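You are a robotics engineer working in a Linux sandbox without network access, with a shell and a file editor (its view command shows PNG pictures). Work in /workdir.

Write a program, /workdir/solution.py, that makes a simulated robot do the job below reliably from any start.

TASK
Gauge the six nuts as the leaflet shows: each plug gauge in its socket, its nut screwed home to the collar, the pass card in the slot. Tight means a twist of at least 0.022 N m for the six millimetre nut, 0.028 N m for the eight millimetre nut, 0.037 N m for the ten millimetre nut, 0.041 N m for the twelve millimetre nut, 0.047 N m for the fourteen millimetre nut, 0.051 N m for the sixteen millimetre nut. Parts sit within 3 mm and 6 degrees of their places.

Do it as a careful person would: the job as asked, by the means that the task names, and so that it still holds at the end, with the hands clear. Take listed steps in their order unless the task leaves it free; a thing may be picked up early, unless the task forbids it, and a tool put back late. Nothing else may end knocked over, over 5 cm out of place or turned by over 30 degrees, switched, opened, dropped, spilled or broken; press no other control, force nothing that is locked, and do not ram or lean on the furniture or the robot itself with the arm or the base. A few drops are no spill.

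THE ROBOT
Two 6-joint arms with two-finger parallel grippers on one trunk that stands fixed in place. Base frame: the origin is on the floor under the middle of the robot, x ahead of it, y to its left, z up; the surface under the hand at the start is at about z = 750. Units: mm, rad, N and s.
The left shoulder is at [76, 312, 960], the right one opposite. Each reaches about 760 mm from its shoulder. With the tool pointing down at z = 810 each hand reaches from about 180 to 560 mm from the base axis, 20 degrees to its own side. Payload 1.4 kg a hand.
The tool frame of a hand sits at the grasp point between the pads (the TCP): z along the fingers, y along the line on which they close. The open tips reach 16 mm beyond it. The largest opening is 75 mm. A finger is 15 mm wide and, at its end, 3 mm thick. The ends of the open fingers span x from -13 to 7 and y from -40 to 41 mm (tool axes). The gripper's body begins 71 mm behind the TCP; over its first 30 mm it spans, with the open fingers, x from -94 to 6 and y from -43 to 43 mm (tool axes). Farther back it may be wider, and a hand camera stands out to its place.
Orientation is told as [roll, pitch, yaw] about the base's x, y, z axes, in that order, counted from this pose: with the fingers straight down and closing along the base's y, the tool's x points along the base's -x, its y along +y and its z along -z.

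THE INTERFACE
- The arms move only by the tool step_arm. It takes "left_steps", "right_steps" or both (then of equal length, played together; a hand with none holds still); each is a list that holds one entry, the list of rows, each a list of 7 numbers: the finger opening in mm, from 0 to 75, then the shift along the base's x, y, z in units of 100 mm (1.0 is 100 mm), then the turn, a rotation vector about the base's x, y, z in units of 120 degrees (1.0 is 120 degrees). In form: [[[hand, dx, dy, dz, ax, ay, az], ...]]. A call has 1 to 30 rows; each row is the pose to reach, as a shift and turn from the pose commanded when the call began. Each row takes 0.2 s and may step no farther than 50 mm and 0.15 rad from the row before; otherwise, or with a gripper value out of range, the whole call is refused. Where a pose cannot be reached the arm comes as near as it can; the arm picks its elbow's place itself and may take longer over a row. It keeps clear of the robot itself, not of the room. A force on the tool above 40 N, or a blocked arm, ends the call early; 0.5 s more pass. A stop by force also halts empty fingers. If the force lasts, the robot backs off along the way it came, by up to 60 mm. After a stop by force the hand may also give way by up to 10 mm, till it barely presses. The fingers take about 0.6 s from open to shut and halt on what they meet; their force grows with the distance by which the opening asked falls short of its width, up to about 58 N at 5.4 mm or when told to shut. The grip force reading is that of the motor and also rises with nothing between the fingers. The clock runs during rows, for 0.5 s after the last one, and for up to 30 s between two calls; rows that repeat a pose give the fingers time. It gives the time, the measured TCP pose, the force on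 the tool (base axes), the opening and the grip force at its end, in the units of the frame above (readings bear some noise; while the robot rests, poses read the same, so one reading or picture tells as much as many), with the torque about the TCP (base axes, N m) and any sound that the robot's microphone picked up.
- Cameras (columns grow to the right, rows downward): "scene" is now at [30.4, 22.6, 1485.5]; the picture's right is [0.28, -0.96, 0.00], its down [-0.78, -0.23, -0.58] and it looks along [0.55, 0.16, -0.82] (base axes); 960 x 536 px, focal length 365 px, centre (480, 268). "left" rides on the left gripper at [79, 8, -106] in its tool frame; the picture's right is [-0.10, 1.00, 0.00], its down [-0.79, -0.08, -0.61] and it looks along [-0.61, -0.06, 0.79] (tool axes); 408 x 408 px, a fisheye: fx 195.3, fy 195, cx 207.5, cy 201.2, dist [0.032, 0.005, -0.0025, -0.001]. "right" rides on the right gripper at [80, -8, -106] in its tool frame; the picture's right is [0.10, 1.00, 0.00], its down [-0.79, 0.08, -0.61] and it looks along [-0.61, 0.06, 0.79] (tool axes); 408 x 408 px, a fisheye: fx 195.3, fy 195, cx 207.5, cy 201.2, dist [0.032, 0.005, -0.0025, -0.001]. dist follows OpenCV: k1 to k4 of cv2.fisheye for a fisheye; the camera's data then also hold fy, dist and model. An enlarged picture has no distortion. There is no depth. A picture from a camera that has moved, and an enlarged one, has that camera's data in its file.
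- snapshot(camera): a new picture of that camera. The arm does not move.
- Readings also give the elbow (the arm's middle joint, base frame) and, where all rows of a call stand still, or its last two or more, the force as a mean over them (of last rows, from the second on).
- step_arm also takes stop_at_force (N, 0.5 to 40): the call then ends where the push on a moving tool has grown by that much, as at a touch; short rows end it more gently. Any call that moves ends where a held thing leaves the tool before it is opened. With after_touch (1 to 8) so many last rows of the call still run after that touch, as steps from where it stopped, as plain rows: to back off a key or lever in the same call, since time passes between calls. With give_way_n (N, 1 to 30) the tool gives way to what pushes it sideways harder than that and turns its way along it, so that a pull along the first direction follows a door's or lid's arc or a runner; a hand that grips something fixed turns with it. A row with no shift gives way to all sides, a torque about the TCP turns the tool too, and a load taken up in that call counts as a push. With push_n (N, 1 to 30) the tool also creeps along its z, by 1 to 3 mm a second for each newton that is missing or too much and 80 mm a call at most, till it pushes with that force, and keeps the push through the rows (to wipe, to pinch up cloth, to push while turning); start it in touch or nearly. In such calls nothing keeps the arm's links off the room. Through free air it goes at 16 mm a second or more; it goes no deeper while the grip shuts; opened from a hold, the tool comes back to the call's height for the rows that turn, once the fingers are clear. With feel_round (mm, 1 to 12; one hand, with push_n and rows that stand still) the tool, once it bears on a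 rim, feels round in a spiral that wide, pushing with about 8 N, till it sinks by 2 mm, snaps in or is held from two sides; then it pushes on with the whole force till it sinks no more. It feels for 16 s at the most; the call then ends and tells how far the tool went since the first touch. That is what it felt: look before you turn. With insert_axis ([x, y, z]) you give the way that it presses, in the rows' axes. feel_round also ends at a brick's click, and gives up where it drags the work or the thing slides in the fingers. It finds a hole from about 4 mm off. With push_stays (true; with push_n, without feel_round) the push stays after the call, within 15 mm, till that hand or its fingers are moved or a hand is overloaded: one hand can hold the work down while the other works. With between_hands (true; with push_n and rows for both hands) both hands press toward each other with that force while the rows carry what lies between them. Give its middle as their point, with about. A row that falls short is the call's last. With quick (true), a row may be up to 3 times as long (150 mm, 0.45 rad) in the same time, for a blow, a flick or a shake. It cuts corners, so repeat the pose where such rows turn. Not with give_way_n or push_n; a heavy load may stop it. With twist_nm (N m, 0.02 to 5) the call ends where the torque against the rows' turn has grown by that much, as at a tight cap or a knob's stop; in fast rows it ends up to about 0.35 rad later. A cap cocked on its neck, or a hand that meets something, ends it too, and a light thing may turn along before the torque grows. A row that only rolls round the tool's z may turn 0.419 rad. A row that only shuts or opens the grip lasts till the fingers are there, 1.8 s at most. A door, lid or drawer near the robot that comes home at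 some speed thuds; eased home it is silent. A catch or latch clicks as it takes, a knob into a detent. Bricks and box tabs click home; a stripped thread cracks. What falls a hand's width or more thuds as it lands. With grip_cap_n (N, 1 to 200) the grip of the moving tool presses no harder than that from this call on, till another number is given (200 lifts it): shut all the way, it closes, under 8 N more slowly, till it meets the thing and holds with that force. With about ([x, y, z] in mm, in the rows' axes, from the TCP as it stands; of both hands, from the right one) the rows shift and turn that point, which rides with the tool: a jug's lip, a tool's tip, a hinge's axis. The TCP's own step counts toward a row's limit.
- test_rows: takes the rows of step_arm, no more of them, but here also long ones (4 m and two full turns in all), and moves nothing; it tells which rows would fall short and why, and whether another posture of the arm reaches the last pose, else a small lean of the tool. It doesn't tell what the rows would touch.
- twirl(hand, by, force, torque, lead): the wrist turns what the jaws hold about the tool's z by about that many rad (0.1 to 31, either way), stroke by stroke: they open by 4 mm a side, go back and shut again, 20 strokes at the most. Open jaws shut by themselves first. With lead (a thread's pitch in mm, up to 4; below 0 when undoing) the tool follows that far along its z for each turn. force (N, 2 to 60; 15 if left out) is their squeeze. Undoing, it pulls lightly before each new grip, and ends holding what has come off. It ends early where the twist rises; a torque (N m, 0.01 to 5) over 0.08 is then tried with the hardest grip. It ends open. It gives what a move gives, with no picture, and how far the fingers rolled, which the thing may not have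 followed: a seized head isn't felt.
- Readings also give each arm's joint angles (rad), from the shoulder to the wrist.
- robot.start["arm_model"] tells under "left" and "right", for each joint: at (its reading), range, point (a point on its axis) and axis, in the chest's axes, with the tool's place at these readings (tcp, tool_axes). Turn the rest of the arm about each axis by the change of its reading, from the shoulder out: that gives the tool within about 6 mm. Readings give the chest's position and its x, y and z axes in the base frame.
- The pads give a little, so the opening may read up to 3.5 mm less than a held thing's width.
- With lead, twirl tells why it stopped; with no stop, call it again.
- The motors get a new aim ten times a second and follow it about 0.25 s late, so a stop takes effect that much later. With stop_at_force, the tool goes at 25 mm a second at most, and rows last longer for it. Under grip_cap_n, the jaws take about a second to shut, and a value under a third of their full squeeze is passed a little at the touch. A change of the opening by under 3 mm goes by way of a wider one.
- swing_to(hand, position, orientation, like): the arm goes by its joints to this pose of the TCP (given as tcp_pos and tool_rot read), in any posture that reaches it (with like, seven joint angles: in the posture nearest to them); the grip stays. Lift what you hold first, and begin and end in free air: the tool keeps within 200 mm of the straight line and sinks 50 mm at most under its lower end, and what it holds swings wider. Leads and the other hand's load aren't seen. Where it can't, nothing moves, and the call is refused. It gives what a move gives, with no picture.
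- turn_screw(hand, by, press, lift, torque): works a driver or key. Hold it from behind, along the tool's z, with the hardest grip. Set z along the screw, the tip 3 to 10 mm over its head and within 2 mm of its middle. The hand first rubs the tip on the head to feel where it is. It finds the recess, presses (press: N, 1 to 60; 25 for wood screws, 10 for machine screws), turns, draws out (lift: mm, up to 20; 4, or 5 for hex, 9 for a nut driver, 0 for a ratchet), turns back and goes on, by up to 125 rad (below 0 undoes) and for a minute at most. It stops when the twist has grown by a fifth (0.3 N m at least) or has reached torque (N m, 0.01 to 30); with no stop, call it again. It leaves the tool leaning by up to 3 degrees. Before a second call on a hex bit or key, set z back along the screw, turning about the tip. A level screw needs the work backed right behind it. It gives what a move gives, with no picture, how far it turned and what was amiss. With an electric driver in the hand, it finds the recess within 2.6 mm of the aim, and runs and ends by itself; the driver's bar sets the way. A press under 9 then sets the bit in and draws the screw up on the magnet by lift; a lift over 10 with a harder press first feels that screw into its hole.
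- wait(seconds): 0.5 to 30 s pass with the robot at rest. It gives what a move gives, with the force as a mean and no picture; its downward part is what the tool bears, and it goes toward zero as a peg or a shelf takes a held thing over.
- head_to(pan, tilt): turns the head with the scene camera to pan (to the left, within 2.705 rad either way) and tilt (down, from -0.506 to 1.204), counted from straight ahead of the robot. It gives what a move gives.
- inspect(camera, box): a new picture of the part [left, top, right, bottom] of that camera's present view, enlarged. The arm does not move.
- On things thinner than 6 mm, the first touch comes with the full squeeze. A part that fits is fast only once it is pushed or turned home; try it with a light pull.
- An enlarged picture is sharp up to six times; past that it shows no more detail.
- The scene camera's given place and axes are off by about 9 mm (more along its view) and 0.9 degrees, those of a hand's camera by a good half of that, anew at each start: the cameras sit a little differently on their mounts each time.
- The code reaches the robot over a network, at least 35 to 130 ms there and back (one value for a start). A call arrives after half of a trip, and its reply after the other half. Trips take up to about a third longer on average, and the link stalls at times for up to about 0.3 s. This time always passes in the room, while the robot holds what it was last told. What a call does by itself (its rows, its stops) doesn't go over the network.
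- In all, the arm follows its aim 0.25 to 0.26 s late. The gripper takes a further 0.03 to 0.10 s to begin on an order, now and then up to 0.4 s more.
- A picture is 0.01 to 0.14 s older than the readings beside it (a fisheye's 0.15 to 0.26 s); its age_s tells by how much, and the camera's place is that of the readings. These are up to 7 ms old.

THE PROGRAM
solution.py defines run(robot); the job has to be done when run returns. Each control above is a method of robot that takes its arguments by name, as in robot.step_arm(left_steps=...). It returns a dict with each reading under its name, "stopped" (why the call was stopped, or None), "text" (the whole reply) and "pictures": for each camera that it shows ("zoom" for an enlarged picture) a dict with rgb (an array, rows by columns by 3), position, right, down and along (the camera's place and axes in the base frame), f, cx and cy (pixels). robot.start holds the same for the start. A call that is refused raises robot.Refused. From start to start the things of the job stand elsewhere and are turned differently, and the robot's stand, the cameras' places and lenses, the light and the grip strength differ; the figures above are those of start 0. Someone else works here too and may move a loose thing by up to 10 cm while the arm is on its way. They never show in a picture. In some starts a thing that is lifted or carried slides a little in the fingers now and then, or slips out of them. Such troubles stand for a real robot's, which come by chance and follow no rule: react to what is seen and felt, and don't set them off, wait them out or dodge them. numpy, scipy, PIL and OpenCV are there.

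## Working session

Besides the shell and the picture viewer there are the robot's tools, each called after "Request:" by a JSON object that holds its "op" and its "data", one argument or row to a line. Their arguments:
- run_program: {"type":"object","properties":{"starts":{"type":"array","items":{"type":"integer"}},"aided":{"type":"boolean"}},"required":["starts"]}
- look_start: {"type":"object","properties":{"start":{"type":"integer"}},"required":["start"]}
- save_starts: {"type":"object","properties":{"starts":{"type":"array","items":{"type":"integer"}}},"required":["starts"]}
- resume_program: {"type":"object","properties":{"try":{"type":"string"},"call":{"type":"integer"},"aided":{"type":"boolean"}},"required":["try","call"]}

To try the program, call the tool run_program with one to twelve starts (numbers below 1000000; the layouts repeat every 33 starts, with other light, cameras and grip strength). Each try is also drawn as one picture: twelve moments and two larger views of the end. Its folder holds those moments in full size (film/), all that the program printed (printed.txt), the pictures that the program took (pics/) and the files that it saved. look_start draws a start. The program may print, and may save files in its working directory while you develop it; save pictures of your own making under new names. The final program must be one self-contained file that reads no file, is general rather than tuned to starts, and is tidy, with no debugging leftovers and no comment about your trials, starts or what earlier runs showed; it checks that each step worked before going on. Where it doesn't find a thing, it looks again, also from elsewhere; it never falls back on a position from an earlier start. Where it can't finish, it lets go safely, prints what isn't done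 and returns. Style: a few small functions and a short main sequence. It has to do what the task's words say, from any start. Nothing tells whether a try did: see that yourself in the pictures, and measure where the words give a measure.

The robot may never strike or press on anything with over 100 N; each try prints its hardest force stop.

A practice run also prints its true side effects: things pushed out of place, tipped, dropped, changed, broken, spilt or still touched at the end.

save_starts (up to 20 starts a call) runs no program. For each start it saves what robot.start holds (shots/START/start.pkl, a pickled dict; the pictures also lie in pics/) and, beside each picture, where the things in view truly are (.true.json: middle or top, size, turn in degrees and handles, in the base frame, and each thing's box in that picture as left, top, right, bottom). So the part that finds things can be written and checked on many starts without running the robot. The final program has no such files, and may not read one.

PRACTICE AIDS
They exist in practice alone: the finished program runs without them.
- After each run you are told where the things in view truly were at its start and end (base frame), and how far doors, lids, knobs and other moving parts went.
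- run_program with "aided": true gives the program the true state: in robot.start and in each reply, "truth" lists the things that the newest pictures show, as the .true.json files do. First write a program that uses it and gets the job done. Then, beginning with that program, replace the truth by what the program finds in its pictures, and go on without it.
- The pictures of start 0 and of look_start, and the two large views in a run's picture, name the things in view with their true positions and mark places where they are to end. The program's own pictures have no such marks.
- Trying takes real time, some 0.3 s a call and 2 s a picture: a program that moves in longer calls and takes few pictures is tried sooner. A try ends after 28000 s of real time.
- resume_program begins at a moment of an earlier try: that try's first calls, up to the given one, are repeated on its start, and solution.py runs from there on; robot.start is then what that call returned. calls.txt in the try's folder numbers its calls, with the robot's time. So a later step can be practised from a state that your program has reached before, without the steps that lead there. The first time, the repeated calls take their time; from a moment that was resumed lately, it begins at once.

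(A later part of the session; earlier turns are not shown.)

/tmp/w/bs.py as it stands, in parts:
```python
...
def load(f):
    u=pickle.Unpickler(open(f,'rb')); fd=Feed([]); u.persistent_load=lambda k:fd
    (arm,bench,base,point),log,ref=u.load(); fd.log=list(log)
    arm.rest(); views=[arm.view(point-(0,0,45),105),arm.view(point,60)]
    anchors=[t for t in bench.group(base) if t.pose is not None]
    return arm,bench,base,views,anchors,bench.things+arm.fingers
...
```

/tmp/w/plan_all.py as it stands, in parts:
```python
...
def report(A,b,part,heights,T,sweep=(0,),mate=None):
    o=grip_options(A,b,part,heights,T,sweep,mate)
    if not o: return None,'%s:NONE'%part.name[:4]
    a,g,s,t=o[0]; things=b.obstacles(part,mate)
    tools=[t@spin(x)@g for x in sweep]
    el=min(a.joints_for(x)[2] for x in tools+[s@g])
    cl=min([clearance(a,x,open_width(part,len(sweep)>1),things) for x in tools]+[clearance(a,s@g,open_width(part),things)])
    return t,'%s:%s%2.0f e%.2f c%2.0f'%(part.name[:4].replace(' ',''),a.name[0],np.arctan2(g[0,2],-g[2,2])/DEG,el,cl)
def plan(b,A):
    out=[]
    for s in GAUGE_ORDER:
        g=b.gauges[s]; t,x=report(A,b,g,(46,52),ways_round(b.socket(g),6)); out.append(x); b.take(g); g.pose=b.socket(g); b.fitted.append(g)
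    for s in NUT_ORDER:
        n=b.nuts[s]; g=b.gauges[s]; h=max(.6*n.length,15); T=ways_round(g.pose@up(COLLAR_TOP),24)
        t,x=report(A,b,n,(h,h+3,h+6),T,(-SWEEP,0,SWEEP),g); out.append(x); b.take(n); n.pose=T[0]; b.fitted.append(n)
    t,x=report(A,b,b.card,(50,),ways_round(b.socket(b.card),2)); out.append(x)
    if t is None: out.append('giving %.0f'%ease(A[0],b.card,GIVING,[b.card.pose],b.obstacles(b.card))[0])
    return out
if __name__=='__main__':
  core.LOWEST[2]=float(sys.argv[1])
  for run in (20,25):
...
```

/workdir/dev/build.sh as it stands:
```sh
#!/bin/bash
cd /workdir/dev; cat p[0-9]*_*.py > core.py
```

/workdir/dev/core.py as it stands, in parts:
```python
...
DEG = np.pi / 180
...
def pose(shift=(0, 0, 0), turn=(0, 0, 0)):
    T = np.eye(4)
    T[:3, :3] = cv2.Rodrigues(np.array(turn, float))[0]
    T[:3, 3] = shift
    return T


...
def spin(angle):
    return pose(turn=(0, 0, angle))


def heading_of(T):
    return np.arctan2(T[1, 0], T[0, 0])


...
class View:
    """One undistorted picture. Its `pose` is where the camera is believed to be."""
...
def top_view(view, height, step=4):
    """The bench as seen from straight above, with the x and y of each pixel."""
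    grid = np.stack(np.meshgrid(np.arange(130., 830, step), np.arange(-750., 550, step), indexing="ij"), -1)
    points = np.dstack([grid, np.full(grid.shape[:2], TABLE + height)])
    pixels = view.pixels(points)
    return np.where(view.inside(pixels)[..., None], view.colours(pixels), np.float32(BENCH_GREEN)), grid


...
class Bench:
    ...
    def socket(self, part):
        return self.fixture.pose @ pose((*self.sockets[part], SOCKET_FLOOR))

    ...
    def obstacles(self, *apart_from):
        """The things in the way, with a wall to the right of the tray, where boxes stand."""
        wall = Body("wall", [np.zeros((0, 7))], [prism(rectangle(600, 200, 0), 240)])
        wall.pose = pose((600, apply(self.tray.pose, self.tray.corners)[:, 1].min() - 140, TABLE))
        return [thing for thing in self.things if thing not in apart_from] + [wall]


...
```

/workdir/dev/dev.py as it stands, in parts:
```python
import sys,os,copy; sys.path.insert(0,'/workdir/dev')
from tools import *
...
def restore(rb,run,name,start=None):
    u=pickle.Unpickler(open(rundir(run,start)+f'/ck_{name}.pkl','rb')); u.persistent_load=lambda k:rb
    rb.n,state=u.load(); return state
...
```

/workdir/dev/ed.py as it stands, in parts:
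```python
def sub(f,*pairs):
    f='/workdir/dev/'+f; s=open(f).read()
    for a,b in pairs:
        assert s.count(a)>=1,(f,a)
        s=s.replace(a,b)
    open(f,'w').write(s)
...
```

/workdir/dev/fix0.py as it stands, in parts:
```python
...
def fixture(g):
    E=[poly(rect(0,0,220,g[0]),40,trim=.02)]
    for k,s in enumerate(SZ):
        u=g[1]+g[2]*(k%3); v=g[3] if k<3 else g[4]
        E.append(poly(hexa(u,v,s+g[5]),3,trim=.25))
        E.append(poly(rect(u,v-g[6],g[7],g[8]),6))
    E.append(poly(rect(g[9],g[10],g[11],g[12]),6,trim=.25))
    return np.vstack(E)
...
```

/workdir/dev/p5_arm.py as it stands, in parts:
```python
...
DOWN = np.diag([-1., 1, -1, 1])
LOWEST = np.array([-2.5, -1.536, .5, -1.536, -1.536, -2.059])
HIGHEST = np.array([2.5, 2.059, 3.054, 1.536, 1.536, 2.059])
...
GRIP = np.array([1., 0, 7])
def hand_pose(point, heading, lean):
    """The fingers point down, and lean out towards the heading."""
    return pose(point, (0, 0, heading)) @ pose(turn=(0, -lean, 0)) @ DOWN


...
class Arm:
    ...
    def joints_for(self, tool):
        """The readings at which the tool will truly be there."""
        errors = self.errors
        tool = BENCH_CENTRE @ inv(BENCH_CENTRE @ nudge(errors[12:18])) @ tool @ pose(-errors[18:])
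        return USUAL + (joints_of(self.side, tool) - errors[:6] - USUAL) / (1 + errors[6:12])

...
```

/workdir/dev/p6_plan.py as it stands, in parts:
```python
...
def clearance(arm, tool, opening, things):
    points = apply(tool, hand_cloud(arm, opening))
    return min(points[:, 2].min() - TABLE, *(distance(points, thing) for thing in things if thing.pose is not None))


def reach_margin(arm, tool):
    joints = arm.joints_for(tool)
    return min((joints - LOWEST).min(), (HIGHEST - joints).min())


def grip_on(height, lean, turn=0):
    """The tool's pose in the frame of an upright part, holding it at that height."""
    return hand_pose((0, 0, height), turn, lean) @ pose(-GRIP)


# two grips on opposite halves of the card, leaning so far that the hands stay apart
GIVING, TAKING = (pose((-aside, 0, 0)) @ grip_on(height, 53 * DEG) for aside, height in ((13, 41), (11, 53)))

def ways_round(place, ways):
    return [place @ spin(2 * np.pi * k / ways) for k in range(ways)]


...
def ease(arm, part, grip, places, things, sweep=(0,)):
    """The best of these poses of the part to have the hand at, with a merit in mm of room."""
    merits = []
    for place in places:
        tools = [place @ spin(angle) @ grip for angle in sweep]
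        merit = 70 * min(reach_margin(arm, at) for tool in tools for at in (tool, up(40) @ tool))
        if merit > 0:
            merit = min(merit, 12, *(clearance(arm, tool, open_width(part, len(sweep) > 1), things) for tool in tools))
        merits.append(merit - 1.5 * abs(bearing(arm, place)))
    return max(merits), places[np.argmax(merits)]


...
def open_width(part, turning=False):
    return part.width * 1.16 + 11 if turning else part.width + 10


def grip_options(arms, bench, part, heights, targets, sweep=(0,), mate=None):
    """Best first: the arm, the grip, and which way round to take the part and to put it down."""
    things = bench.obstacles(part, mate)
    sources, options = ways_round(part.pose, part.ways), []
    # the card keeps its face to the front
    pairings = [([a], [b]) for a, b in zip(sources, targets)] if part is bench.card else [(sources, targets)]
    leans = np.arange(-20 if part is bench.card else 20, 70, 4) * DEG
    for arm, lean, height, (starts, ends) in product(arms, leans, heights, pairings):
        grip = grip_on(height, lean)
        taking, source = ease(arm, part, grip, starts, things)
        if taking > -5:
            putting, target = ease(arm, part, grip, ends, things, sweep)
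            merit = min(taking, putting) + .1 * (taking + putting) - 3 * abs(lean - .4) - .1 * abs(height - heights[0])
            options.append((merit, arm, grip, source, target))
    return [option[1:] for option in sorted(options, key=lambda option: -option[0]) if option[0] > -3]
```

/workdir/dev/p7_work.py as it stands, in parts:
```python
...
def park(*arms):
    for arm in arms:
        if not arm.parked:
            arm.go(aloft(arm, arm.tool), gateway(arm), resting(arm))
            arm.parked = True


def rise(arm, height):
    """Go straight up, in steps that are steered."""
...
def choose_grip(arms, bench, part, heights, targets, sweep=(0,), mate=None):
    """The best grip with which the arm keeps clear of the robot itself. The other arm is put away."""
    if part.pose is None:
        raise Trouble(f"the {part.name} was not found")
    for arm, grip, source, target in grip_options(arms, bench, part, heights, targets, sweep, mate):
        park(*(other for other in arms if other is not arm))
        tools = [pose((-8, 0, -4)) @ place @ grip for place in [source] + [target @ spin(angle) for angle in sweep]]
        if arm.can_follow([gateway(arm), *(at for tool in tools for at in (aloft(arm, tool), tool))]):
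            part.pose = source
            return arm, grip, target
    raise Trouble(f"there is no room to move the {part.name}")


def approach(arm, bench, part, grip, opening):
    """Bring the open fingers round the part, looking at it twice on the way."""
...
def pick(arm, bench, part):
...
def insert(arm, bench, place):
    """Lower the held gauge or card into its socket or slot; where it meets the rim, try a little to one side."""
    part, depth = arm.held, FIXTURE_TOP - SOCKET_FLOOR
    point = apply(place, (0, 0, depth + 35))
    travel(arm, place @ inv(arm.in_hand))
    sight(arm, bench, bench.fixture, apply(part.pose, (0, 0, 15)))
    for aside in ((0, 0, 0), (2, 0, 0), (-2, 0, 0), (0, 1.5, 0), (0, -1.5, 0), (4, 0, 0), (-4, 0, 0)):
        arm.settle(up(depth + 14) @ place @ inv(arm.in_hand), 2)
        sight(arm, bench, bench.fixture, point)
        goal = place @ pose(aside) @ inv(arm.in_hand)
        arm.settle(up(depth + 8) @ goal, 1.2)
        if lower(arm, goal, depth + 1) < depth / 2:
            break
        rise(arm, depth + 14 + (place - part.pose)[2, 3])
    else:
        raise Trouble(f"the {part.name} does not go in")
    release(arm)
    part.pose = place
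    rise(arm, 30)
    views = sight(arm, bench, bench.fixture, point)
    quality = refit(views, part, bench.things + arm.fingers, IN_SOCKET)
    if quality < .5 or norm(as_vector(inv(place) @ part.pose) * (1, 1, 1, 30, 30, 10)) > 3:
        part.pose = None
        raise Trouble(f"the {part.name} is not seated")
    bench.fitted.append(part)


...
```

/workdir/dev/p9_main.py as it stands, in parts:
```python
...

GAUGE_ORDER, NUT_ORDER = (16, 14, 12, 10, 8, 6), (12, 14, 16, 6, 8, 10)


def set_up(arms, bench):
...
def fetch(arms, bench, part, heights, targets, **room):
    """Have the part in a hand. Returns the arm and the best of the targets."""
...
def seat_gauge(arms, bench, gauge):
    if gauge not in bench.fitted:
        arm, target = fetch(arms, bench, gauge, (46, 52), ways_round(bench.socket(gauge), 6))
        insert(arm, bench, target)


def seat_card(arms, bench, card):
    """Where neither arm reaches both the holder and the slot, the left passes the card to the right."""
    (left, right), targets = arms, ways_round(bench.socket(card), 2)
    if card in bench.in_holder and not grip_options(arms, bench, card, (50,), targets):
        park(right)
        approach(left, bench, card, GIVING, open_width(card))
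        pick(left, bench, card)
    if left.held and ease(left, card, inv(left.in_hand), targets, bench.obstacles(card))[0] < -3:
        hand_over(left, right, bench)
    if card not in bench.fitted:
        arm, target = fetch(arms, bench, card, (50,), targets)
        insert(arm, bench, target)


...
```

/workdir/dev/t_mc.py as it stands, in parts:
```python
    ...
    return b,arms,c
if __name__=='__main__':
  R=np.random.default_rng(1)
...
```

```bash
cd /workdir/dev; cat ed.py; cp -r /workdir/dev /tmp/w/dev_025 ; python3 - <<'E'
import sys; sys.path.insert(0,'/workdir/dev')
from ed import *
sub('p5_arm.py','LOWEST = np.array([-2.5, -1.536, .5, -1.536','LOWEST = np.array([-2.5, -1.536, .55, -1.536')
sub('p6_plan.py','''    joints = arm.joints_for(tool)
    return min((joints - LOWEST).min(), (HIGHEST - joints).min())
''','''    """How far the joints are from their ends. A nearly straight elbow has little travel left in it."""
    joints = arm.joints_for(tool)
    return min(((joints - LOWEST) * (1, 1, .5, 1, 1, 1)).min(), (HIGHEST - joints).min())
''')
sub('p6_plan.py','''def grip_on(height, lean, turn=0):
    """The tool's pose in the frame of an upright part, holding it at that height."""
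    return hand_pose((0, 0, height), turn, lean) @ pose(-GRIP)
''','''def grip_on(height, lean, aside=0):
    """The tool's pose in the frame of an upright part, holding it at that height."""
    return hand_pose((-aside, 0, height), 0, lean) @ pose(-GRIP)
''')
sub('p6_plan.py','''GIVING, TAKING = (pose((-aside, 0, 0)) @ grip_on(height, 53 * DEG) for aside, height in ((13, 41), (11, 53)))''',
'''GIVING, TAKING = grip_on(41, 53 * DEG, 13), grip_on(53, 53 * DEG, 11)''')
sub('p6_plan.py','''        if merit > 0:
''','''        if merit > -8:
''')
sub('p6_plan.py','''    """Best first: the arm, the grip, and which way round to take the part and to put it down."""''',
'''    """Best first: the merit, the arm, the grip, and which way round to take the part and to put it down."""''')
sub('p6_plan.py','''        grip = grip_on(height, lean)
''','''        grip = grip_on(height, lean, 11 * np.sin(lean) * (part is bench.card))
''')
sub('p6_plan.py','''    return [option[1:] for option in sorted(options, key=lambda option: -option[0]) if option[0] > -3]''',
'''    return sorted((option for option in options if option[0] > -3), key=lambda option: -option[0])''')
sub('p7_work.py','''    for arm, grip, source, target in grip_options(''','''    for _, arm, grip, source, target in grip_options(''')
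sub('p7_work.py','''    part.pose = place
    rise(arm, 30)''','''    part.pose = place = pose(place[:3, 3], (0, 0, heading_of(place)))
    rise(arm, 30)''')
sub('p9_main.py','''def seat_card(arms, bench, card):
    """Where neither arm reaches both the holder and the slot, the left passes the card to the right."""
    (left, right), targets = arms, ways_round(bench.socket(card), 2)
    if card in bench.in_holder and not grip_options(arms, bench, card, (50,), targets):
        park(right)
        approach(left, bench, card, GIVING, open_width(card))
        pick(left, bench, card)
''','''def slot_places(arm, bench):
    """The card in its slot, either way round. At the end of the arm's reach it leans a little towards the robot."""
    slot = bench.socket(bench.card)
    elbow = arm.joints_for(slot @ spin(np.pi) @ TAKING)[2]
    lean = np.interp(elbow, (.9, 1.1), (3 * DEG, 0))
    return ways_round(pose(slot[:3, 3], (0, -lean, 0)) @ spin(heading_of(slot)), 2)


def seat_card(arms, bench, card):
    """Where neither arm reaches both the holder and the slot with ease, the left passes the card to the right."""
    left, right = arms
    targets = slot_places(right, bench)
    if card in bench.in_holder:
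        direct = max([option[0] for option in grip_options(arms, bench, card, CARD_GRIPS, targets)], default=-3)
        if direct < min(2, ease(left, card, GIVING, [card.pose], bench.obstacles(card))[0]):
            park(right)
            approach(left, bench, card, GIVING, open_width(card))
            pick(left, bench, card)
''')
sub('p9_main.py','''fetch(arms, bench, card, (50,), targets)''','''fetch(arms, bench, card, CARD_GRIPS, targets)''')
sub('p9_main.py','''fetch(arms, bench, gauge, (46, 52), ways''','''fetch(arms, bench, gauge, GAUGE_GRIPS, ways''')
sub('p9_main.py','''(12, 14, 16, 6, 8, 10)
''','''(12, 14, 16, 6, 8, 10)
GAUGE_GRIPS, CARD_GRIPS = (46, 52), (50, 53)  # the heights at which they may be held
''')
E
./build.sh; cat > /tmp/w/mc4.py <<'E'
import sys; sys.path.insert(0,'/workdir/dev')
from dev import *
class RB: pass
CK=[(r,int(d.split('start')[1])) for r in (20,25) for d in sorted(glob.glob(f'/workdir/runs/{r:03d}_start*'))]
CK=[c for c in CK if c[1] not in (47,54)]
def nominal(F): return np.array([min((438,488,538),key=lambda x:abs(x-F[0,3])),min((-140,-90,-40,10),key=lambda x:abs(x-F[1,3])),750])
def world(i,j):
    """layout of i, arms and head error of j"""
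    b,_=restore(RB(),CK[i][0],'passc',CK[i][1]); b2,A=restore(RB(),CK[j][0],'passc',CK[j][1])
    ci,cj=nominal(b.fixture.pose),nominal(b2.fixture.pose)
    mv=b2.fixture.pose@inv(pose(cj,(0,0,-np.pi/2)))@pose(ci,(0,0,-np.pi/2))@inv(b.fixture.pose)
    for t in b.things: t.pose=mv@t.pose
    return b,A
def card(b,A):
    c=b.card; T=slot_places(A[1],b); th=b.obstacles(c); o=grip_options(A,b,c,CARD_GRIPS,T)
    giv=ease(A[0],c,GIVING,[c.pose],th)[0]; d=o[0][0] if o else -3
    tilt=np.arccos(T[0][2,2])/DEG
    if d<min(2,giv): return 'HAND(d%.0f g%.0f put e%.2f c%.0f t%.0f)'%(d,giv,A[1].joints_for(T[1]@TAKING)[2],clearance(A[1],T[1]@TAKING,14,th),tilt)
    if not o: return 'NONE'
    m,a,g,s,t=o[0]
    return '%s%.0f m%.0f e%.2f/%.2f c%.0f/%.0f t%.0f'%(a.name[0],np.arctan2(g[0,2],-g[2,2])/DEG,m,a.joints_for(s@g)[2],a.joints_for(t@g)[2],clearance(a,s@g,14,th),clearance(a,t@g,14,th),tilt)
if __name__=='__main__':
    J=[[c[1] for c in CK].index(s) for s in (50,55,49,165)]
    for i in range(len(CK)): print('%2d'%(CK[i][1]%33),' | '.join('%-38s'%card(*world(i,j)) for j in J),flush=True)
E
python3 /tmp/w/mc4.py
```

```text
def sub(f,*pairs):
    f='/workdir/dev/'+f; s=open(f).read()
    for a,b in pairs:
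        assert s.count(a)>=1,(f,a)
        s=s.replace(a,b)
    open(f,'w').write(s)
def cut(f,a,b,new):
    f='/workdir/dev/'+f; s=open(f).read(); i=s.index(a); j=s.index(b,i+1) if b else len(s)
    open(f,'w').write(s[:i]+new+s[j:])Traceback (most recent call last):
  File "<stdin>", line 3, in <module>
  File "/workdir/dev/ed.py", line 3, in sub
    for a,b in pairs:
        ^^^
ValueError: too many values to unpack (expected 2)
Traceback (most recent call last):
  File "/tmp/w/mc4.py", line 24, in <module>
    for i in range(len(CK)): print('%2d'%(CK[i][1]%33),' | '.join('%-38s'%card(*world(i,j)) for j in J),flush=True)
                                                       ~~~~~~~~~~^^^^^^^^^^^^^^^^^^^^^^^^^^^^^^^^^^^^^^
  File "/tmp/w/mc4.py", line 24, in <genexpr>
    for i in range(len(CK)): print('%2d'%(CK[i][1]%33),' | '.join('%-38s'%card(*world(i,j)) for j in J),flush=True)
                                                                          ~~~~^^^^^^^^^^^^^
  File "/tmp/w/mc4.py", line 15, in card
    c=b.card; T=slot_places(A[1],b); th=b.obstacles(c); o=grip_options(A,b,c,CARD_GRIPS,T)
                ^^^^^^^^^^^
NameError: name 'slot_places' is not defined
```

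```bash
cd /workdir/dev; cat >> ed.py <<'E'

def rep(f,a,b): sub(f,(a,b))
E
python3 - <<'E'
import sys; sys.path.insert(0,'/workdir/dev')
from ed import rep as sub
sub('p5_arm.py','LOWEST = np.array([-2.5, -1.536, .5, -1.536','LOWEST = np.array([-2.5, -1.536, .55, -1.536')
sub('p6_plan.py','''    joints = arm.joints_for(tool)
    return min((joints - LOWEST).min(), (HIGHEST - joints).min())
''','''    """How far the joints are from their ends. A nearly straight elbow has little travel left in it."""
    joints = arm.joints_for(tool)
    return min(((joints - LOWEST) * (1, 1, .5, 1, 1, 1)).min(), (HIGHEST - joints).min())
''')
sub('p6_plan.py','''def grip_on(height, lean, turn=0):
    """The tool's pose in the frame of an upright part, holding it at that height."""
    return hand_pose((0, 0, height), turn, lean) @ pose(-GRIP)
''','''def grip_on(height, lean, aside=0):
    """The tool's pose in the frame of an upright part, holding it at that height."""
    return hand_pose((-aside, 0, height), 0, lean) @ pose(-GRIP)
''')
sub('p6_plan.py','''GIVING, TAKING = (pose((-aside, 0, 0)) @ grip_on(height, 53 * DEG) for aside, height in ((13, 41), (11, 53)))''',
'''GIVING, TAKING = grip_on(41, 53 * DEG, 13), grip_on(53, 53 * DEG, 11)''')
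sub('p6_plan.py','''        if merit > 0:
''','''        if merit > -8:
''')
sub('p6_plan.py','''    """Best first: the arm, the grip, and which way round to take the part and to put it down."""''',
'''    """Best first: the merit, the arm, the grip, and which way round to take the part and to put it down."""''')
sub('p6_plan.py','''        grip = grip_on(height, lean)
''','''        grip = grip_on(height, lean, 11 * np.sin(lean) * (part is bench.card))
''')
sub('p6_plan.py','''    return [option[1:] for option in sorted(options, key=lambda option: -option[0]) if option[0] > -3]''',
'''    return sorted((option for option in options if option[0] > -3), key=lambda option: -option[0])''')
sub('p7_work.py','''    for arm, grip, source, target in grip_options(''','''    for _, arm, grip, source, target in grip_options(''')
sub('p7_work.py','''    part.pose = place
    rise(arm, 30)''','''    part.pose = place = pose(place[:3, 3], (0, 0, heading_of(place)))
    rise(arm, 30)''')
sub('p9_main.py','''def seat_card(arms, bench, card):
    """Where neither arm reaches both the holder and the slot, the left passes the card to the right."""
    (left, right), targets = arms, ways_round(bench.socket(card), 2)
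    if card in bench.in_holder and not grip_options(arms, bench, card, (50,), targets):
        park(right)
        approach(left, bench, card, GIVING, open_width(card))
        pick(left, bench, card)
''','''def slot_places(arm, bench):
    """The card in its slot, either way round. At the end of the arm's reach it leans a little towards the robot."""
    slot = bench.socket(bench.card)
    elbow = arm.joints_for(slot @ spin(np.pi) @ TAKING)[2]
    lean = np.interp(elbow, (.9, 1.1), (3 * DEG, 0))
    return ways_round(pose(slot[:3, 3], (0, -lean, 0)) @ spin(heading_of(slot)), 2)


def seat_card(arms, bench, card):
    """Where neither arm reaches both the holder and the slot with ease, the left passes the card to the right."""
    left, right = arms
    targets = slot_places(right, bench)
    if card in bench.in_holder:
        direct = max([option[0] for option in grip_options(arms, bench, card, CARD_GRIPS, targets)], default=-3)
        if direct < min(2, ease(left, card, GIVING, [card.pose], bench.obstacles(card))[0]):
            park(right)
            approach(left, bench, card, GIVING, open_width(card))
            pick(left, bench, card)
''')
sub('p9_main.py','''fetch(arms, bench, card, (50,), targets)''','''fetch(arms, bench, card, CARD_GRIPS, targets)''')
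sub('p9_main.py','''fetch(arms, bench, gauge, (46, 52), ways''','''fetch(arms, bench, gauge, GAUGE_GRIPS, ways''')
sub('p9_main.py','''(12, 14, 16, 6, 8, 10)
''','''(12, 14, 16, 6, 8, 10)
GAUGE_GRIPS, CARD_GRIPS = (46, 52), (50, 53)  # the heights at which they may be held
''')
E
./build.sh; python3 /tmp/w/mc4.py
```

```text
 4 r36 m12 e1.07/1.62 c19/14 t0           | r32 m12 e1.00/1.66 c19/14 t0           | r28 m12 e1.04/1.82 c19/14 t0           | r32 m12 e1.10/1.73 c19/14 t0          
 6 r32 m9 e1.28/0.93 c19/14 t3            | r24 m12 e1.07/1.02 c20/13 t3           | r28 m12 e1.37/1.20 c19/14 t0           | r28 m12 e1.30/1.13 c19/14 t2          
 7 r28 m12 e1.22/1.17 c19/14 t0           | r28 m12 e1.27/1.25 c19/14 t0           | r28 m12 e1.39/1.48 c19/14 t0           | r28 m12 e1.34/1.35 c19/14 t0          
 9 r60 m5 e0.75/1.11 c21/13 t3            | r60 m9 e0.85/1.13 c21/13 t1            | r56 m11 e0.93/1.33 c20/15 t0           | r60 m10 e0.98/1.20 c24/14 t0          
 0 r48 m11 e1.04/1.31 c20/15 t0           | r44 m11 e1.03/1.34 c20/15 t0           | r36 m12 e1.04/1.48 c19/14 t0           | r40 m12 e1.05/1.40 c20/15 t0          
 1 r28 m12 e1.80/1.26 c19/14 t0           | r28 m12 e1.84/1.33 c19/14 t0           | r28 m12 e1.96/1.55 c19/14 t0           | r28 m12 e1.90/1.42 c19/14 t0          
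 2 r36 m11 e0.99/1.28 c19/14 t0           | r36 m11 e1.07/1.35 c19/14 t0           | r28 m12 e1.03/1.54 c19/14 t0           | r32 m12 e1.06/1.43 c19/14 t0          
 3 r28 m12 e1.11/1.60 c19/14 t0           | r28 m12 e1.19/1.65 c19/14 t0           | r28 m12 e1.35/1.83 c19/14 t0           | r28 m12 e1.27/1.72 c19/14 t0          
 5 r44 m11 e1.05/0.99 c20/14 t3           | r40 m11 e1.09/0.99 c20/14 t2           | r28 m12 e1.12/1.12 c19/14 t0           | r36 m12 e1.14/1.02 c19/14 t0          
 8 r44 m11 e1.26/0.98 c20/14 t3           | r28 m12 e1.03/1.00 c19/14 t3           | r28 m12 e1.23/1.18 c19/14 t0           | r28 m12 e1.14/1.03 c19/14 t1          
10 r32 m9 e1.50/0.93 c19/14 t3            | r24 m12 e1.31/1.02 c20/12 t3           | r28 m12 e1.56/1.20 c19/14 t0           | r28 m12 e1.50/1.13 c19/14 t2          
11 r32 m12 e1.03/1.26 c19/14 t0           | r32 m12 e1.09/1.33 c19/14 t0           | r28 m12 e1.08/1.54 c19/14 t0           | r28 m12 e1.02/1.41 c19/14 t0          
12 r28 m12 e1.00/1.53 c19/14 t0           | r28 m12 e1.08/1.59 c19/14 t0           | r24 m12 e1.14/1.73 c19/12 t0           | r24 m12 e1.08/1.63 c19/12 t0          
13 HAND(d-3 g10 put e1.36 c18 t0)         | HAND(d-2 g10 put e1.42 c18 t0)         | r52 m4 e0.96/1.63 c6/15 t0             | r52 m4 e0.81/1.51 c7/15 t0            
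15 r32 m9 e1.49/0.93 c19/14 t3            | r24 m12 e1.44/1.02 c20/13 t3           | r28 m12 e1.65/1.20 c19/14 t0           | r28 m12 e1.57/1.13 c19/14 t2          
16 r44 m11 e1.13/0.98 c20/14 t3           | r40 m11 e1.04/1.06 c20/14 t3           | r36 m11 e1.06/1.22 c19/14 t0           | r36 m11 e0.98/1.07 c19/14 t1          
17 r48 m11 e1.08/0.99 c20/14 t3           | r44 m11 e0.99/1.06 c20/14 t3           | r40 m11 e1.03/1.24 c20/15 t0           | r44 m11 e1.10/1.09 c20/15 t1          
18 r32 m12 e1.09/1.26 c19/14 t0           | r28 m12 e1.04/1.31 c19/14 t0           | r28 m12 e1.22/1.54 c19/14 t0           | r28 m12 e1.14/1.41 c19/14 t0          
19 r52 m9 e0.99/1.35 c10/15 t0            | r48 m10 e0.97/1.38 c11/15 t0           | r40 m11 e0.98/1.53 c11/15 t0           | r44 m10 e0.99/1.44 c10/15 t0          
20 r28 m12 e1.09/1.44 c19/14 t0           | r24 m12 e1.07/1.45 c19/12 t0           | r24 m12 e1.20/1.63 c19/12 t0           | r24 m13 e1.15/1.53 c19/12 t0          
22 r44 m11 e1.09/1.31 c20/15 t0           | r40 m11 e1.01/1.35 c20/15 t0           | r36 m12 e1.03/1.55 c19/14 t0           | r36 m12 e0.96/1.42 c19/14 t0          
```

```bash
cd /workdir; sed -i 's/a,g,s,t=o\[0\]; things/_,a,g,s,t=o[0]; things/; s/core.LOWEST\[2\]=float(sys.argv\[1\])/pass/; s/(50,),ways_round(b.socket(b.card),2))/CARD_GRIPS,slot_places(A[1],b))/' /tmp/w/plan_all.py; cat > /tmp/w/mc5.py <<'E'
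import sys; sys.path.insert(0,'/tmp/w')
from mc4 import *
R=np.random.default_rng(3); U=R.uniform
for it in range(260):
    j=R.integers(len(CK)); b,A=world(R.integers(len(CK)),j); F=b.fixture
    b2,_=restore(RB(),CK[j][0],'passc',CK[j][1]); err=b2.fixture.pose[:3,3]-nominal(b2.fixture.pose)
    c=np.array([R.choice([438,488,538]),R.choice([-140,-90,-40,10]),750.])+err; new=pose(c,(0,0,-np.pi/2)); mv=new@inv(F.pose); F.pose=new
    for p in b.fitted: p.pose=mv@p.pose
    b.put(b.holder,pose(c+(U(-110,20),U(170,280),0),(0,0,(-90+U(-34,34))*DEG)))
    b.tray.pose=pose(c+(U(-115,5),U(-285,-225),0),(0,0,(90+U(-35,35))*DEG))
    s=card(b,A)
    if s[0] in 'HN' or int(s.split()[1][1:])<6: print(it,(c-err)[:2],b.card.pose[:2,3].round(),round(heading_of(b.card.pose)/DEG),CK[j][1],s,flush=True)
E
(timeout 570 python3 /tmp/w/plan_all.py > /tmp/w/pa.txt & timeout 570 python3 /tmp/w/mc5.py > /tmp/w/mc5.txt; wait); cat /tmp/w/pa.txt /tmp/w/mc5.txt
```

```text
4 [442. -86.] M16:l36 e1.08 c12 M14:l28 e1.13 c16 M12:l24 e1.27 c17 M10:l28 e1.13 c16 M8g:l24 e1.33 c17 M6g:l24 e1.41 c17 M12:r24 e1.17 c12 M14:r24 e1.42 c12 M16:r24 e1.54 c13 M6n:r36 e1.77 c 9 M8n:r20 e1.63 c11 M10:r24 e1.72 c13 pass:r32 e1.11 c14
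6 [ 533. -140.] M16:r44 e1.08 c17 M14:r32 e1.05 c16 M12:l44 e1.07 c14 M10:r28 e1.06 c16 M8g:r24 e1.19 c17 M6g:l32 e1.05 c16 M12:r44 e1.33 c12 M14:r28 e1.03 c15 M16:r24 e1.05 c13 M6n:r32 e1.43 c10 M8n:r20 e1.25 c11 M10:r24 e1.37 c14 pass:r24 e1.15 c13
7 [481. -32.] M16:l36 e1.03 c11 M14:l28 e1.01 c16 M12:l24 e1.12 c17 M10:l28 e1.12 c16 M8g:l24 e1.28 c17 M6g:l24 e1.50 c17 M12:l48 e1.05 c13 M14:r28 e1.03 c15 M16:r24 e1.10 c13 M6n:r40 e1.48 c 6 M8n:r36 e1.60 c10 M10:r24 e1.51 c14 pass:r24 e1.27 c12
9 [534.  -4.] M16:l36 e0.94 c10 M14:l32 e1.03 c16 M12:l32 e1.12 c16 M10:l28 e1.08 c16 M8g:l24 e1.19 c17 M6g:l28 e1.11 c16 M12:l36 e1.06 c13 M14:r52 e1.10 c13 M16:r44 e1.08 c12 M6n:r52 e1.20 c11 M8n:r36 e0.99 c10 M10:r28 e1.03 c13 pass:r60 e0.96 c14
0 [477.  12.] M16:l32 e1.08 c14 M14:l24 e1.02 c16 M12:l24 e1.23 c17 M10:l24 e1.20 c17 M8g:l24 e1.43 c17 M6g:l24 e1.60 c17 M12:r48 e1.03 c14 M14:r40 e1.09 c15 M16:r32 e1.13 c15 M6n:r36 e1.11 c10 M8n:r40 e1.45 c11 M10:r24 e1.27 c14 pass:r40 e1.04 c15
1 [ 495. -134.] M16:r24 e1.45 c15 M14:r24 e1.45 c13 M12:r24 e1.09 c14 M10:r24 e1.62 c17 M8g:r24 e1.78 c17 M6g:r24 e1.29 c17 M12:r24 e1.13 c14 M14:r24 e1.29 c14 M16:r24 e1.43 c13 M6n:r24 e1.53 c 5 M8n:r20 e1.57 c11 M10:r24 e1.77 c14 pass:r24 e1.49 c12
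2 [495. -93.] M16:l44 e0.98 c11 M14:l36 e1.02 c16 M12:l28 e1.01 c16 M10:l36 e1.05 c14 M8g:l28 e1.12 c16 M6g:l24 e1.14 c17 M12:r32 e1.04 c14 M14:r28 e1.10 c11 M16:r24 e1.15 c13 M6n:r24 e1.20 c 6 M8n:r20 e1.32 c11 M10:r20 e1.46 c 7 pass:r32 e1.02 c14
3 [ 426. -129.] M16:l44 e1.05 c11 M14:l32 e0.99 c16 M12:l24 e1.04 c17 M10:r32 e1.01 c16 M8g:r24 e1.11 c17 M6g:l24 e1.38 c17 M12:r24 e1.37 c14 M14:r24 e1.51 c15 M16:r24 e1.63 c13 M6n:r20 e1.59 c11 M8n:r20 e1.75 c11 M10:r20 e1.85 c11 pass:r24 e1.16 c12
5 [540. -46.] M16:l44 e1.01 c11 M14:l36 e0.98 c16 M12:l32 e1.07 c16 M10:l36 e1.14 c14 M8g:r28 e1.05 c16 M6g:l24 e1.23 c17 M12:r52 e1.09 c13 M14:r44 e1.11 c15 M16:r40 e1.13 c15 M6n:r40 e1.12 c11 M8n:r36 e1.30 c10 M10:r24 e1.12 c14 pass:r36 e0.99 c14
8 [533. -99.] M16:l52 e1.02 c11 M14:l44 e1.08 c14 M12:l36 e1.07 c16 M10:r36 e0.98 c14 M8g:r28 e1.11 c16 M6g:l24 e1.04 c17 M12:r44 e1.06 c10 M14:r36 e0.96 c15 M16:r36 e1.15 c13 M6n:r32 e1.11 c10 M8n:r24 e1.08 c11 M10:r24 e1.23 c14 pass:r28 e1.01 c14
10 [ 555. -140.] M16:r32 e1.00 c14 M14:r28 e1.12 c12 M12:r44 e1.01 c15 M10:r24 e1.16 c17 M8g:r24 e1.37 c17 M6g:r28 e1.03 c16 M12:r36 e1.04 c14 M14:r32 e1.10 c15 M16:r28 e1.12 c13 M6n:r24 e1.15 c 2 M8n:r24 e1.31 c 8 M10:r24 e1.13 c14 pass:r24 e1.14 c14
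11 [489. -75.] M16:r48 e1.06 c15 M14:l36 e1.02 c16 M12:l28 e0.99 c16 M10:l36 e1.08 c14 M8g:l28 e1.12 c16 M6g:l24 e1.27 c17 M12:r28 e1.03 c14 M14:r24 e1.12 c15 M16:r24 e1.27 c13 M6n:r40 e1.67 c 6 M8n:r20 e1.42 c11 M10:r24 e1.64 c14 pass:r28 e1.09 c14
12 [438. -56.] M16:l32 e1.15 c14 M14:l24 e1.15 c16 M12:l24 e1.39 c17 M10:l24 e1.22 c17 M8g:r24 e1.09 c17 M6g:l24 e1.70 c17 M12:r28 e1.13 c13 M14:r24 e1.27 c15 M16:r24 e1.48 c13 M6n:r20 e1.27 c11 M8n:r20 e1.51 c 9 M10:r24 e1.77 c14 pass:r24 e1.14 c12
13 [492.   8.] M16:l32 e1.13 c14 M14:l24 e1.07 c16 M12:l24 e1.27 c17 M10:l24 e1.24 c17 M8g:l24 e1.47 c17 M6g:l24 e1.60 c17 M12:l40 e1.04 c14 M14:r40 e1.08 c15 M16:r32 e1.10 c12 M6n:r36 e1.10 c10 M8n:r28 e1.11 c10 M10:r24 e1.27 c14 pass:r56 e0.84 c 5
14 [530. -46.] M16:l40 e0.96 c11 M14:l36 e1.10 c16 M12:l28 e1.04 c16 M10:l32 e1.07 c16 M8g:l24 e1.07 c17 M6g:l24 e1.32 c17 M12:r52 e1.11 c13 M14:r44 e1.14 c14 M16:r36 e1.02 c15 M6n:r36 e1.01 c10 M8n:r28 e1.06 c 6 M10:r24 e1.13 c11 pass:r40 e1.06 c15
15 [ 522. -128.] M16:r28 e1.13 c15 M14:r24 e1.07 c13 M12:r36 e1.00 c10 M10:r24 e1.18 c17 M8g:r24 e1.50 c17 M6g:r32 e1.04 c16 M12:r36 e1.10 c14 M14:r32 e1.15 c15 M16:r24 e1.05 c13 M6n:r20 e1.06 c 6 M8n:r20 e1.24 c11 M10:r24 e1.49 c14 pass:r24 e1.14 c13
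16 [543. -86.] M16:r52 e0.93 c13 M14:l44 e1.06 c13 M12:l36 e1.04 c16 M10:l40 e0.99 c12 M8g:l32 e1.03 c16 M6g:l24 e1.02 c17 M12:r40 e1.12 c14 M14:r32 e1.02 c14 M16:r28 e1.08 c13 M6n:r24 e1.02 c11 M8n:r20 e1.14 c11 M10:r24 e1.39 c13 pass:r36 e1.10 c14
17 [549. -85.] M16:l52 e0.98 c13 M14:l44 e1.03 c13 M12:l36 e0.99 c10 M10:r48 e1.05 c17 M8g:l32 e1.00 c16 M6g:l28 e1.04 c16 M12:r48 e1.06 c14 M14:r44 e1.08 c13 M16:r36 e1.03 c13 M6n:r32 e1.01 c10 M8n:r28 e1.09 c10 M10:r24 e1.14 c14 pass:r44 e0.97 c14
18 [480. -86.] M16:l40 e0.95 c11 M14:l36 e1.14 c16 M12:l28 e1.12 c16 M10:l32 e1.02 c16 M8g:l24 e1.07 c17 M6g:l24 e1.36 c17 M12:r32 e1.02 c14 M14:r28 e1.09 c10 M16:r24 e1.15 c13 M6n:r24 e1.18 c11 M8n:l48 e0.92 c10 M10:r24 e1.54 c14 pass:r28 e1.08 c14
19 [492.   4.] M16:l28 e1.07 c16 M14:l24 e1.18 c16 M12:l24 e1.37 c17 M10:l24 e1.32 c17 M8g:l24 e1.54 c17 M6g:l24 e1.47 c17 M12:r48 e1.07 c14 M14:r40 e1.11 c15 M16:r32 e1.15 c15 M6n:l40 e0.81 c 5 M8n:r40 e1.47 c10 M10:r24 e1.30 c14 pass:r44 e1.01 c10
20 [437.  12.] M16:l24 e1.21 c17 M14:l24 e1.45 c16 M12:l24 e1.62 c17 M10:l24 e1.53 c17 M8g:r24 e1.09 c17 M6g:l24 e1.90 c17 M12:l28 e1.11 c14 M14:r28 e1.07 c15 M16:r24 e1.22 c13 M6n:r24 e1.01 c 4 M8n:r44 e1.81 c 8 M10:r24 e1.55 c14 pass:r24 e1.14 c12
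22 [490. -47.] M16:l32 e0.98 c15 M14:l28 e1.14 c16 M12:l24 e1.24 c17 M10:l24 e1.07 c17 M8g:l24 e1.37 c17 M6g:l24 e1.59 c17 M12:r44 e1.10 c14 M14:l32 e1.05 c12 M16:r28 e1.04 c11 M6n:r28 e1.00 c10 M8n:r20 e1.05 c11 M10:r24 e1.39 c12 pass:r40 e1.05 c15
15 [438.  10.] [352. 243.] -68 136 l20 m5 e2.29/0.85 c23/6 t0
19 [538. -90.] [446. 133.] -56 53 HAND(d-3 g10 put e1.12 c18 t0)
33 [538. -90.] [465.  66.] -64 46 HAND(d-3 g10 put e1.10 c18 t0)
37 [538.  10.] [431. 250.] -87 55 r60 m2 e0.72/1.14 c8/11 t1
40 [538. -90.] [435. 120.] -69 138 HAND(d2 g10 put e1.19 c18 t0)
46 [488. -40.] [416. 108.] -64 52 HAND(d1 g10 put e1.52 c18 t0)
71 [488.  10.] [406. 260.] -76 139 HAND(d-3 g9 put e1.58 c18 t0)
75 [538. -40.] [456. 133.] -66 141 HAND(d-3 g10 put e1.09 c18 t0)
86 [438.  10.] [387. 205.] -58 167 HAND(d1 g10 put e1.79 c18 t0)
91 [438. -40.] [384. 173.] -61 49 HAND(d0 g10 put e1.93 c18 t0)
100 [488. -40.] [390. 130.] -67 170 r32 m5 e0.85/1.37 c7/14 t0
101 [538.  10.] [480. 212.] -68 166 HAND(d-3 g10 put e1.28 c18 t0)
112 [ 538. -140.] [484.  20.] -57 173 HAND(d-3 g11 put e1.05 c18 t3)
114 [538. -40.] [457.  93.] -61 141 HAND(d-3 g10 put e1.09 c18 t0)
119 [538. -40.] [431. 153.] -73 165 HAND(d-2 g10 put e1.13 c18 t0)
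121 [488. -90.] [387. 142.] -68 46 r32 m5 e0.84/1.44 c14/14 t0
128 [538.  10.] [395. 217.] -68 173 HAND(d-3 g10 put e1.10 c18 t0)
136 [538. -90.] [460. 161.] -71 51 HAND(d-3 g10 put e1.06 c18 t2)
138 [538. -90.] [410. 109.] -60 168 HAND(d0 g10 put e1.09 c18 t1)
142 [488. -40.] [402. 170.] -78 55 r44 m3 e0.87/1.38 c4/18 t0
146 [538. -90.] [466.  96.] -65 168 HAND(d-3 g10 put e1.09 c18 t1)
148 [488. -40.] [438. 124.] -57 136 HAND(d-3 g10 put e1.52 c18 t0)
151 [538. -40.] [415. 107.] -60 48 HAND(d-1 g10 put e1.25 c18 t0)
178 [538.  10.] [440. 195.] -69 55 HAND(d-3 g10 put e1.07 c18 t1)
184 [488.  10.] [395. 237.] -73 55 HAND(d-3 g10 put e1.43 c18 t0)
191 [488. -40.] [412. 167.] -84 141 r44 m3 e0.93/1.43 c4/18 t0
201 [538. -40.] [424. 192.] -59 170 HAND(d-3 g10 put e1.10 c18 t0)
202 [488.  10.] [411. 241.] -71 173 HAND(d-3 g10 put e1.49 c18 t0)
215 [538. -40.] [503. 100.] -57 175 HAND(d-3 g10 put e1.17 c18 t0)
217 [538. -40.] [465. 220.] -83 176 HAND(d-1 g9 put e1.26 c18 t0)
218 [438.  10.] [380. 168.] -57 139 HAND(d2 g10 put e1.87 c18 t0)
220 [488. -40.] [375. 195.] -59 50 HAND(d-3 g10 put e1.37 c18 t0)
224 [488. -90.] [442. 105.] -60 167 HAND(d-3 g10 put e1.44 c18 t0)
234 [488.  10.] [359. 243.] -70 50 r56 m4 e0.80/1.40 c6/15 t0
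251 [488.  10.] [370. 183.] -60 173 HAND(d-3 g10 put e1.49 c18 t0)
```

```bash
cd /workdir; cat > /tmp/w/tv.py <<'E'
import sys; sys.path.insert(0,'/workdir/dev')
from dev import *
S=pickle.load(open('/tmp/w/scenes.pkl','rb'))
ims=[]
for st in (54,21,50,66):
    pic,P=S[st]; im,grid=top_view(View(pic),32,2); im=im[::-1,::-1,::-1].clip(0,255).astype(np.uint8).copy()
    ims.append(im[:,80:520])
cv2.imwrite('/tmp/w/tv.png',np.vstack([np.hstack(ims[:2]),np.hstack(ims[2:])]))
print(S[54][1]['fixture'][:3,3],S[21][1]['fixture'][:3,3])
E
python3 /tmp/w/tv.py
```

```text
[ 438. -140.  750.] [ 484.92 -137.92  750.  ]
```

View /tmp/w/tv.png

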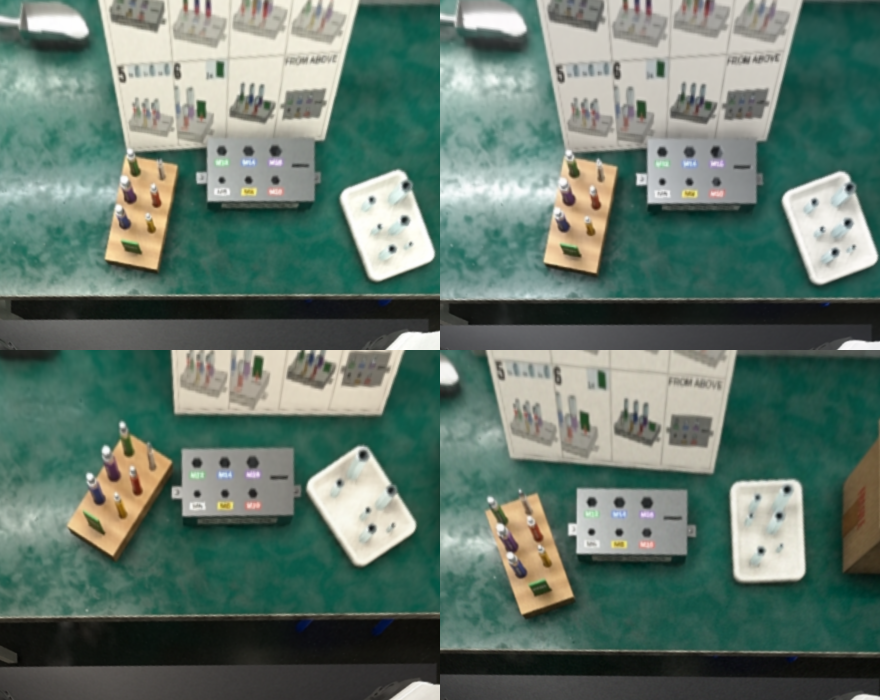

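```bash
cd /workdir; python3 - <<'E'
import pickle
S=pickle.load(open('/tmp/w/scenes.pkl','rb')); print({k:v[:3,3] for k,v in S[54][1].items()}); S[54][1]['fixture'][0,3]=488; pickle.dump(S,open('/tmp/w/scenes.pkl','wb'))
E
time python3 /tmp/w/rank2.py 1 12
```

```text
{'fixture': array([ 438., -140.,  750.]), 'holder': array([404., 107., 750.]), 'tray': array([ 382., -410.,  750.])}
1.0 12.0 fixture 0.27 [20.37  1.56] [(74, 1, 6, 0), (140, 1, 8, -1), (173, 1, 14, 0), (175, 1, 2, 0), (239, 1, 4, 0), (54, 1, 8, 0)]
1.0 12.0 holder 0.45 [15.81  2.8 ] []
1.0 12.0 tray 0.53 [25.43  3.26] [(139, 0, 25, -1)]
real	1m51.439s
user	1m50.402s
sys	0m1.220s
```

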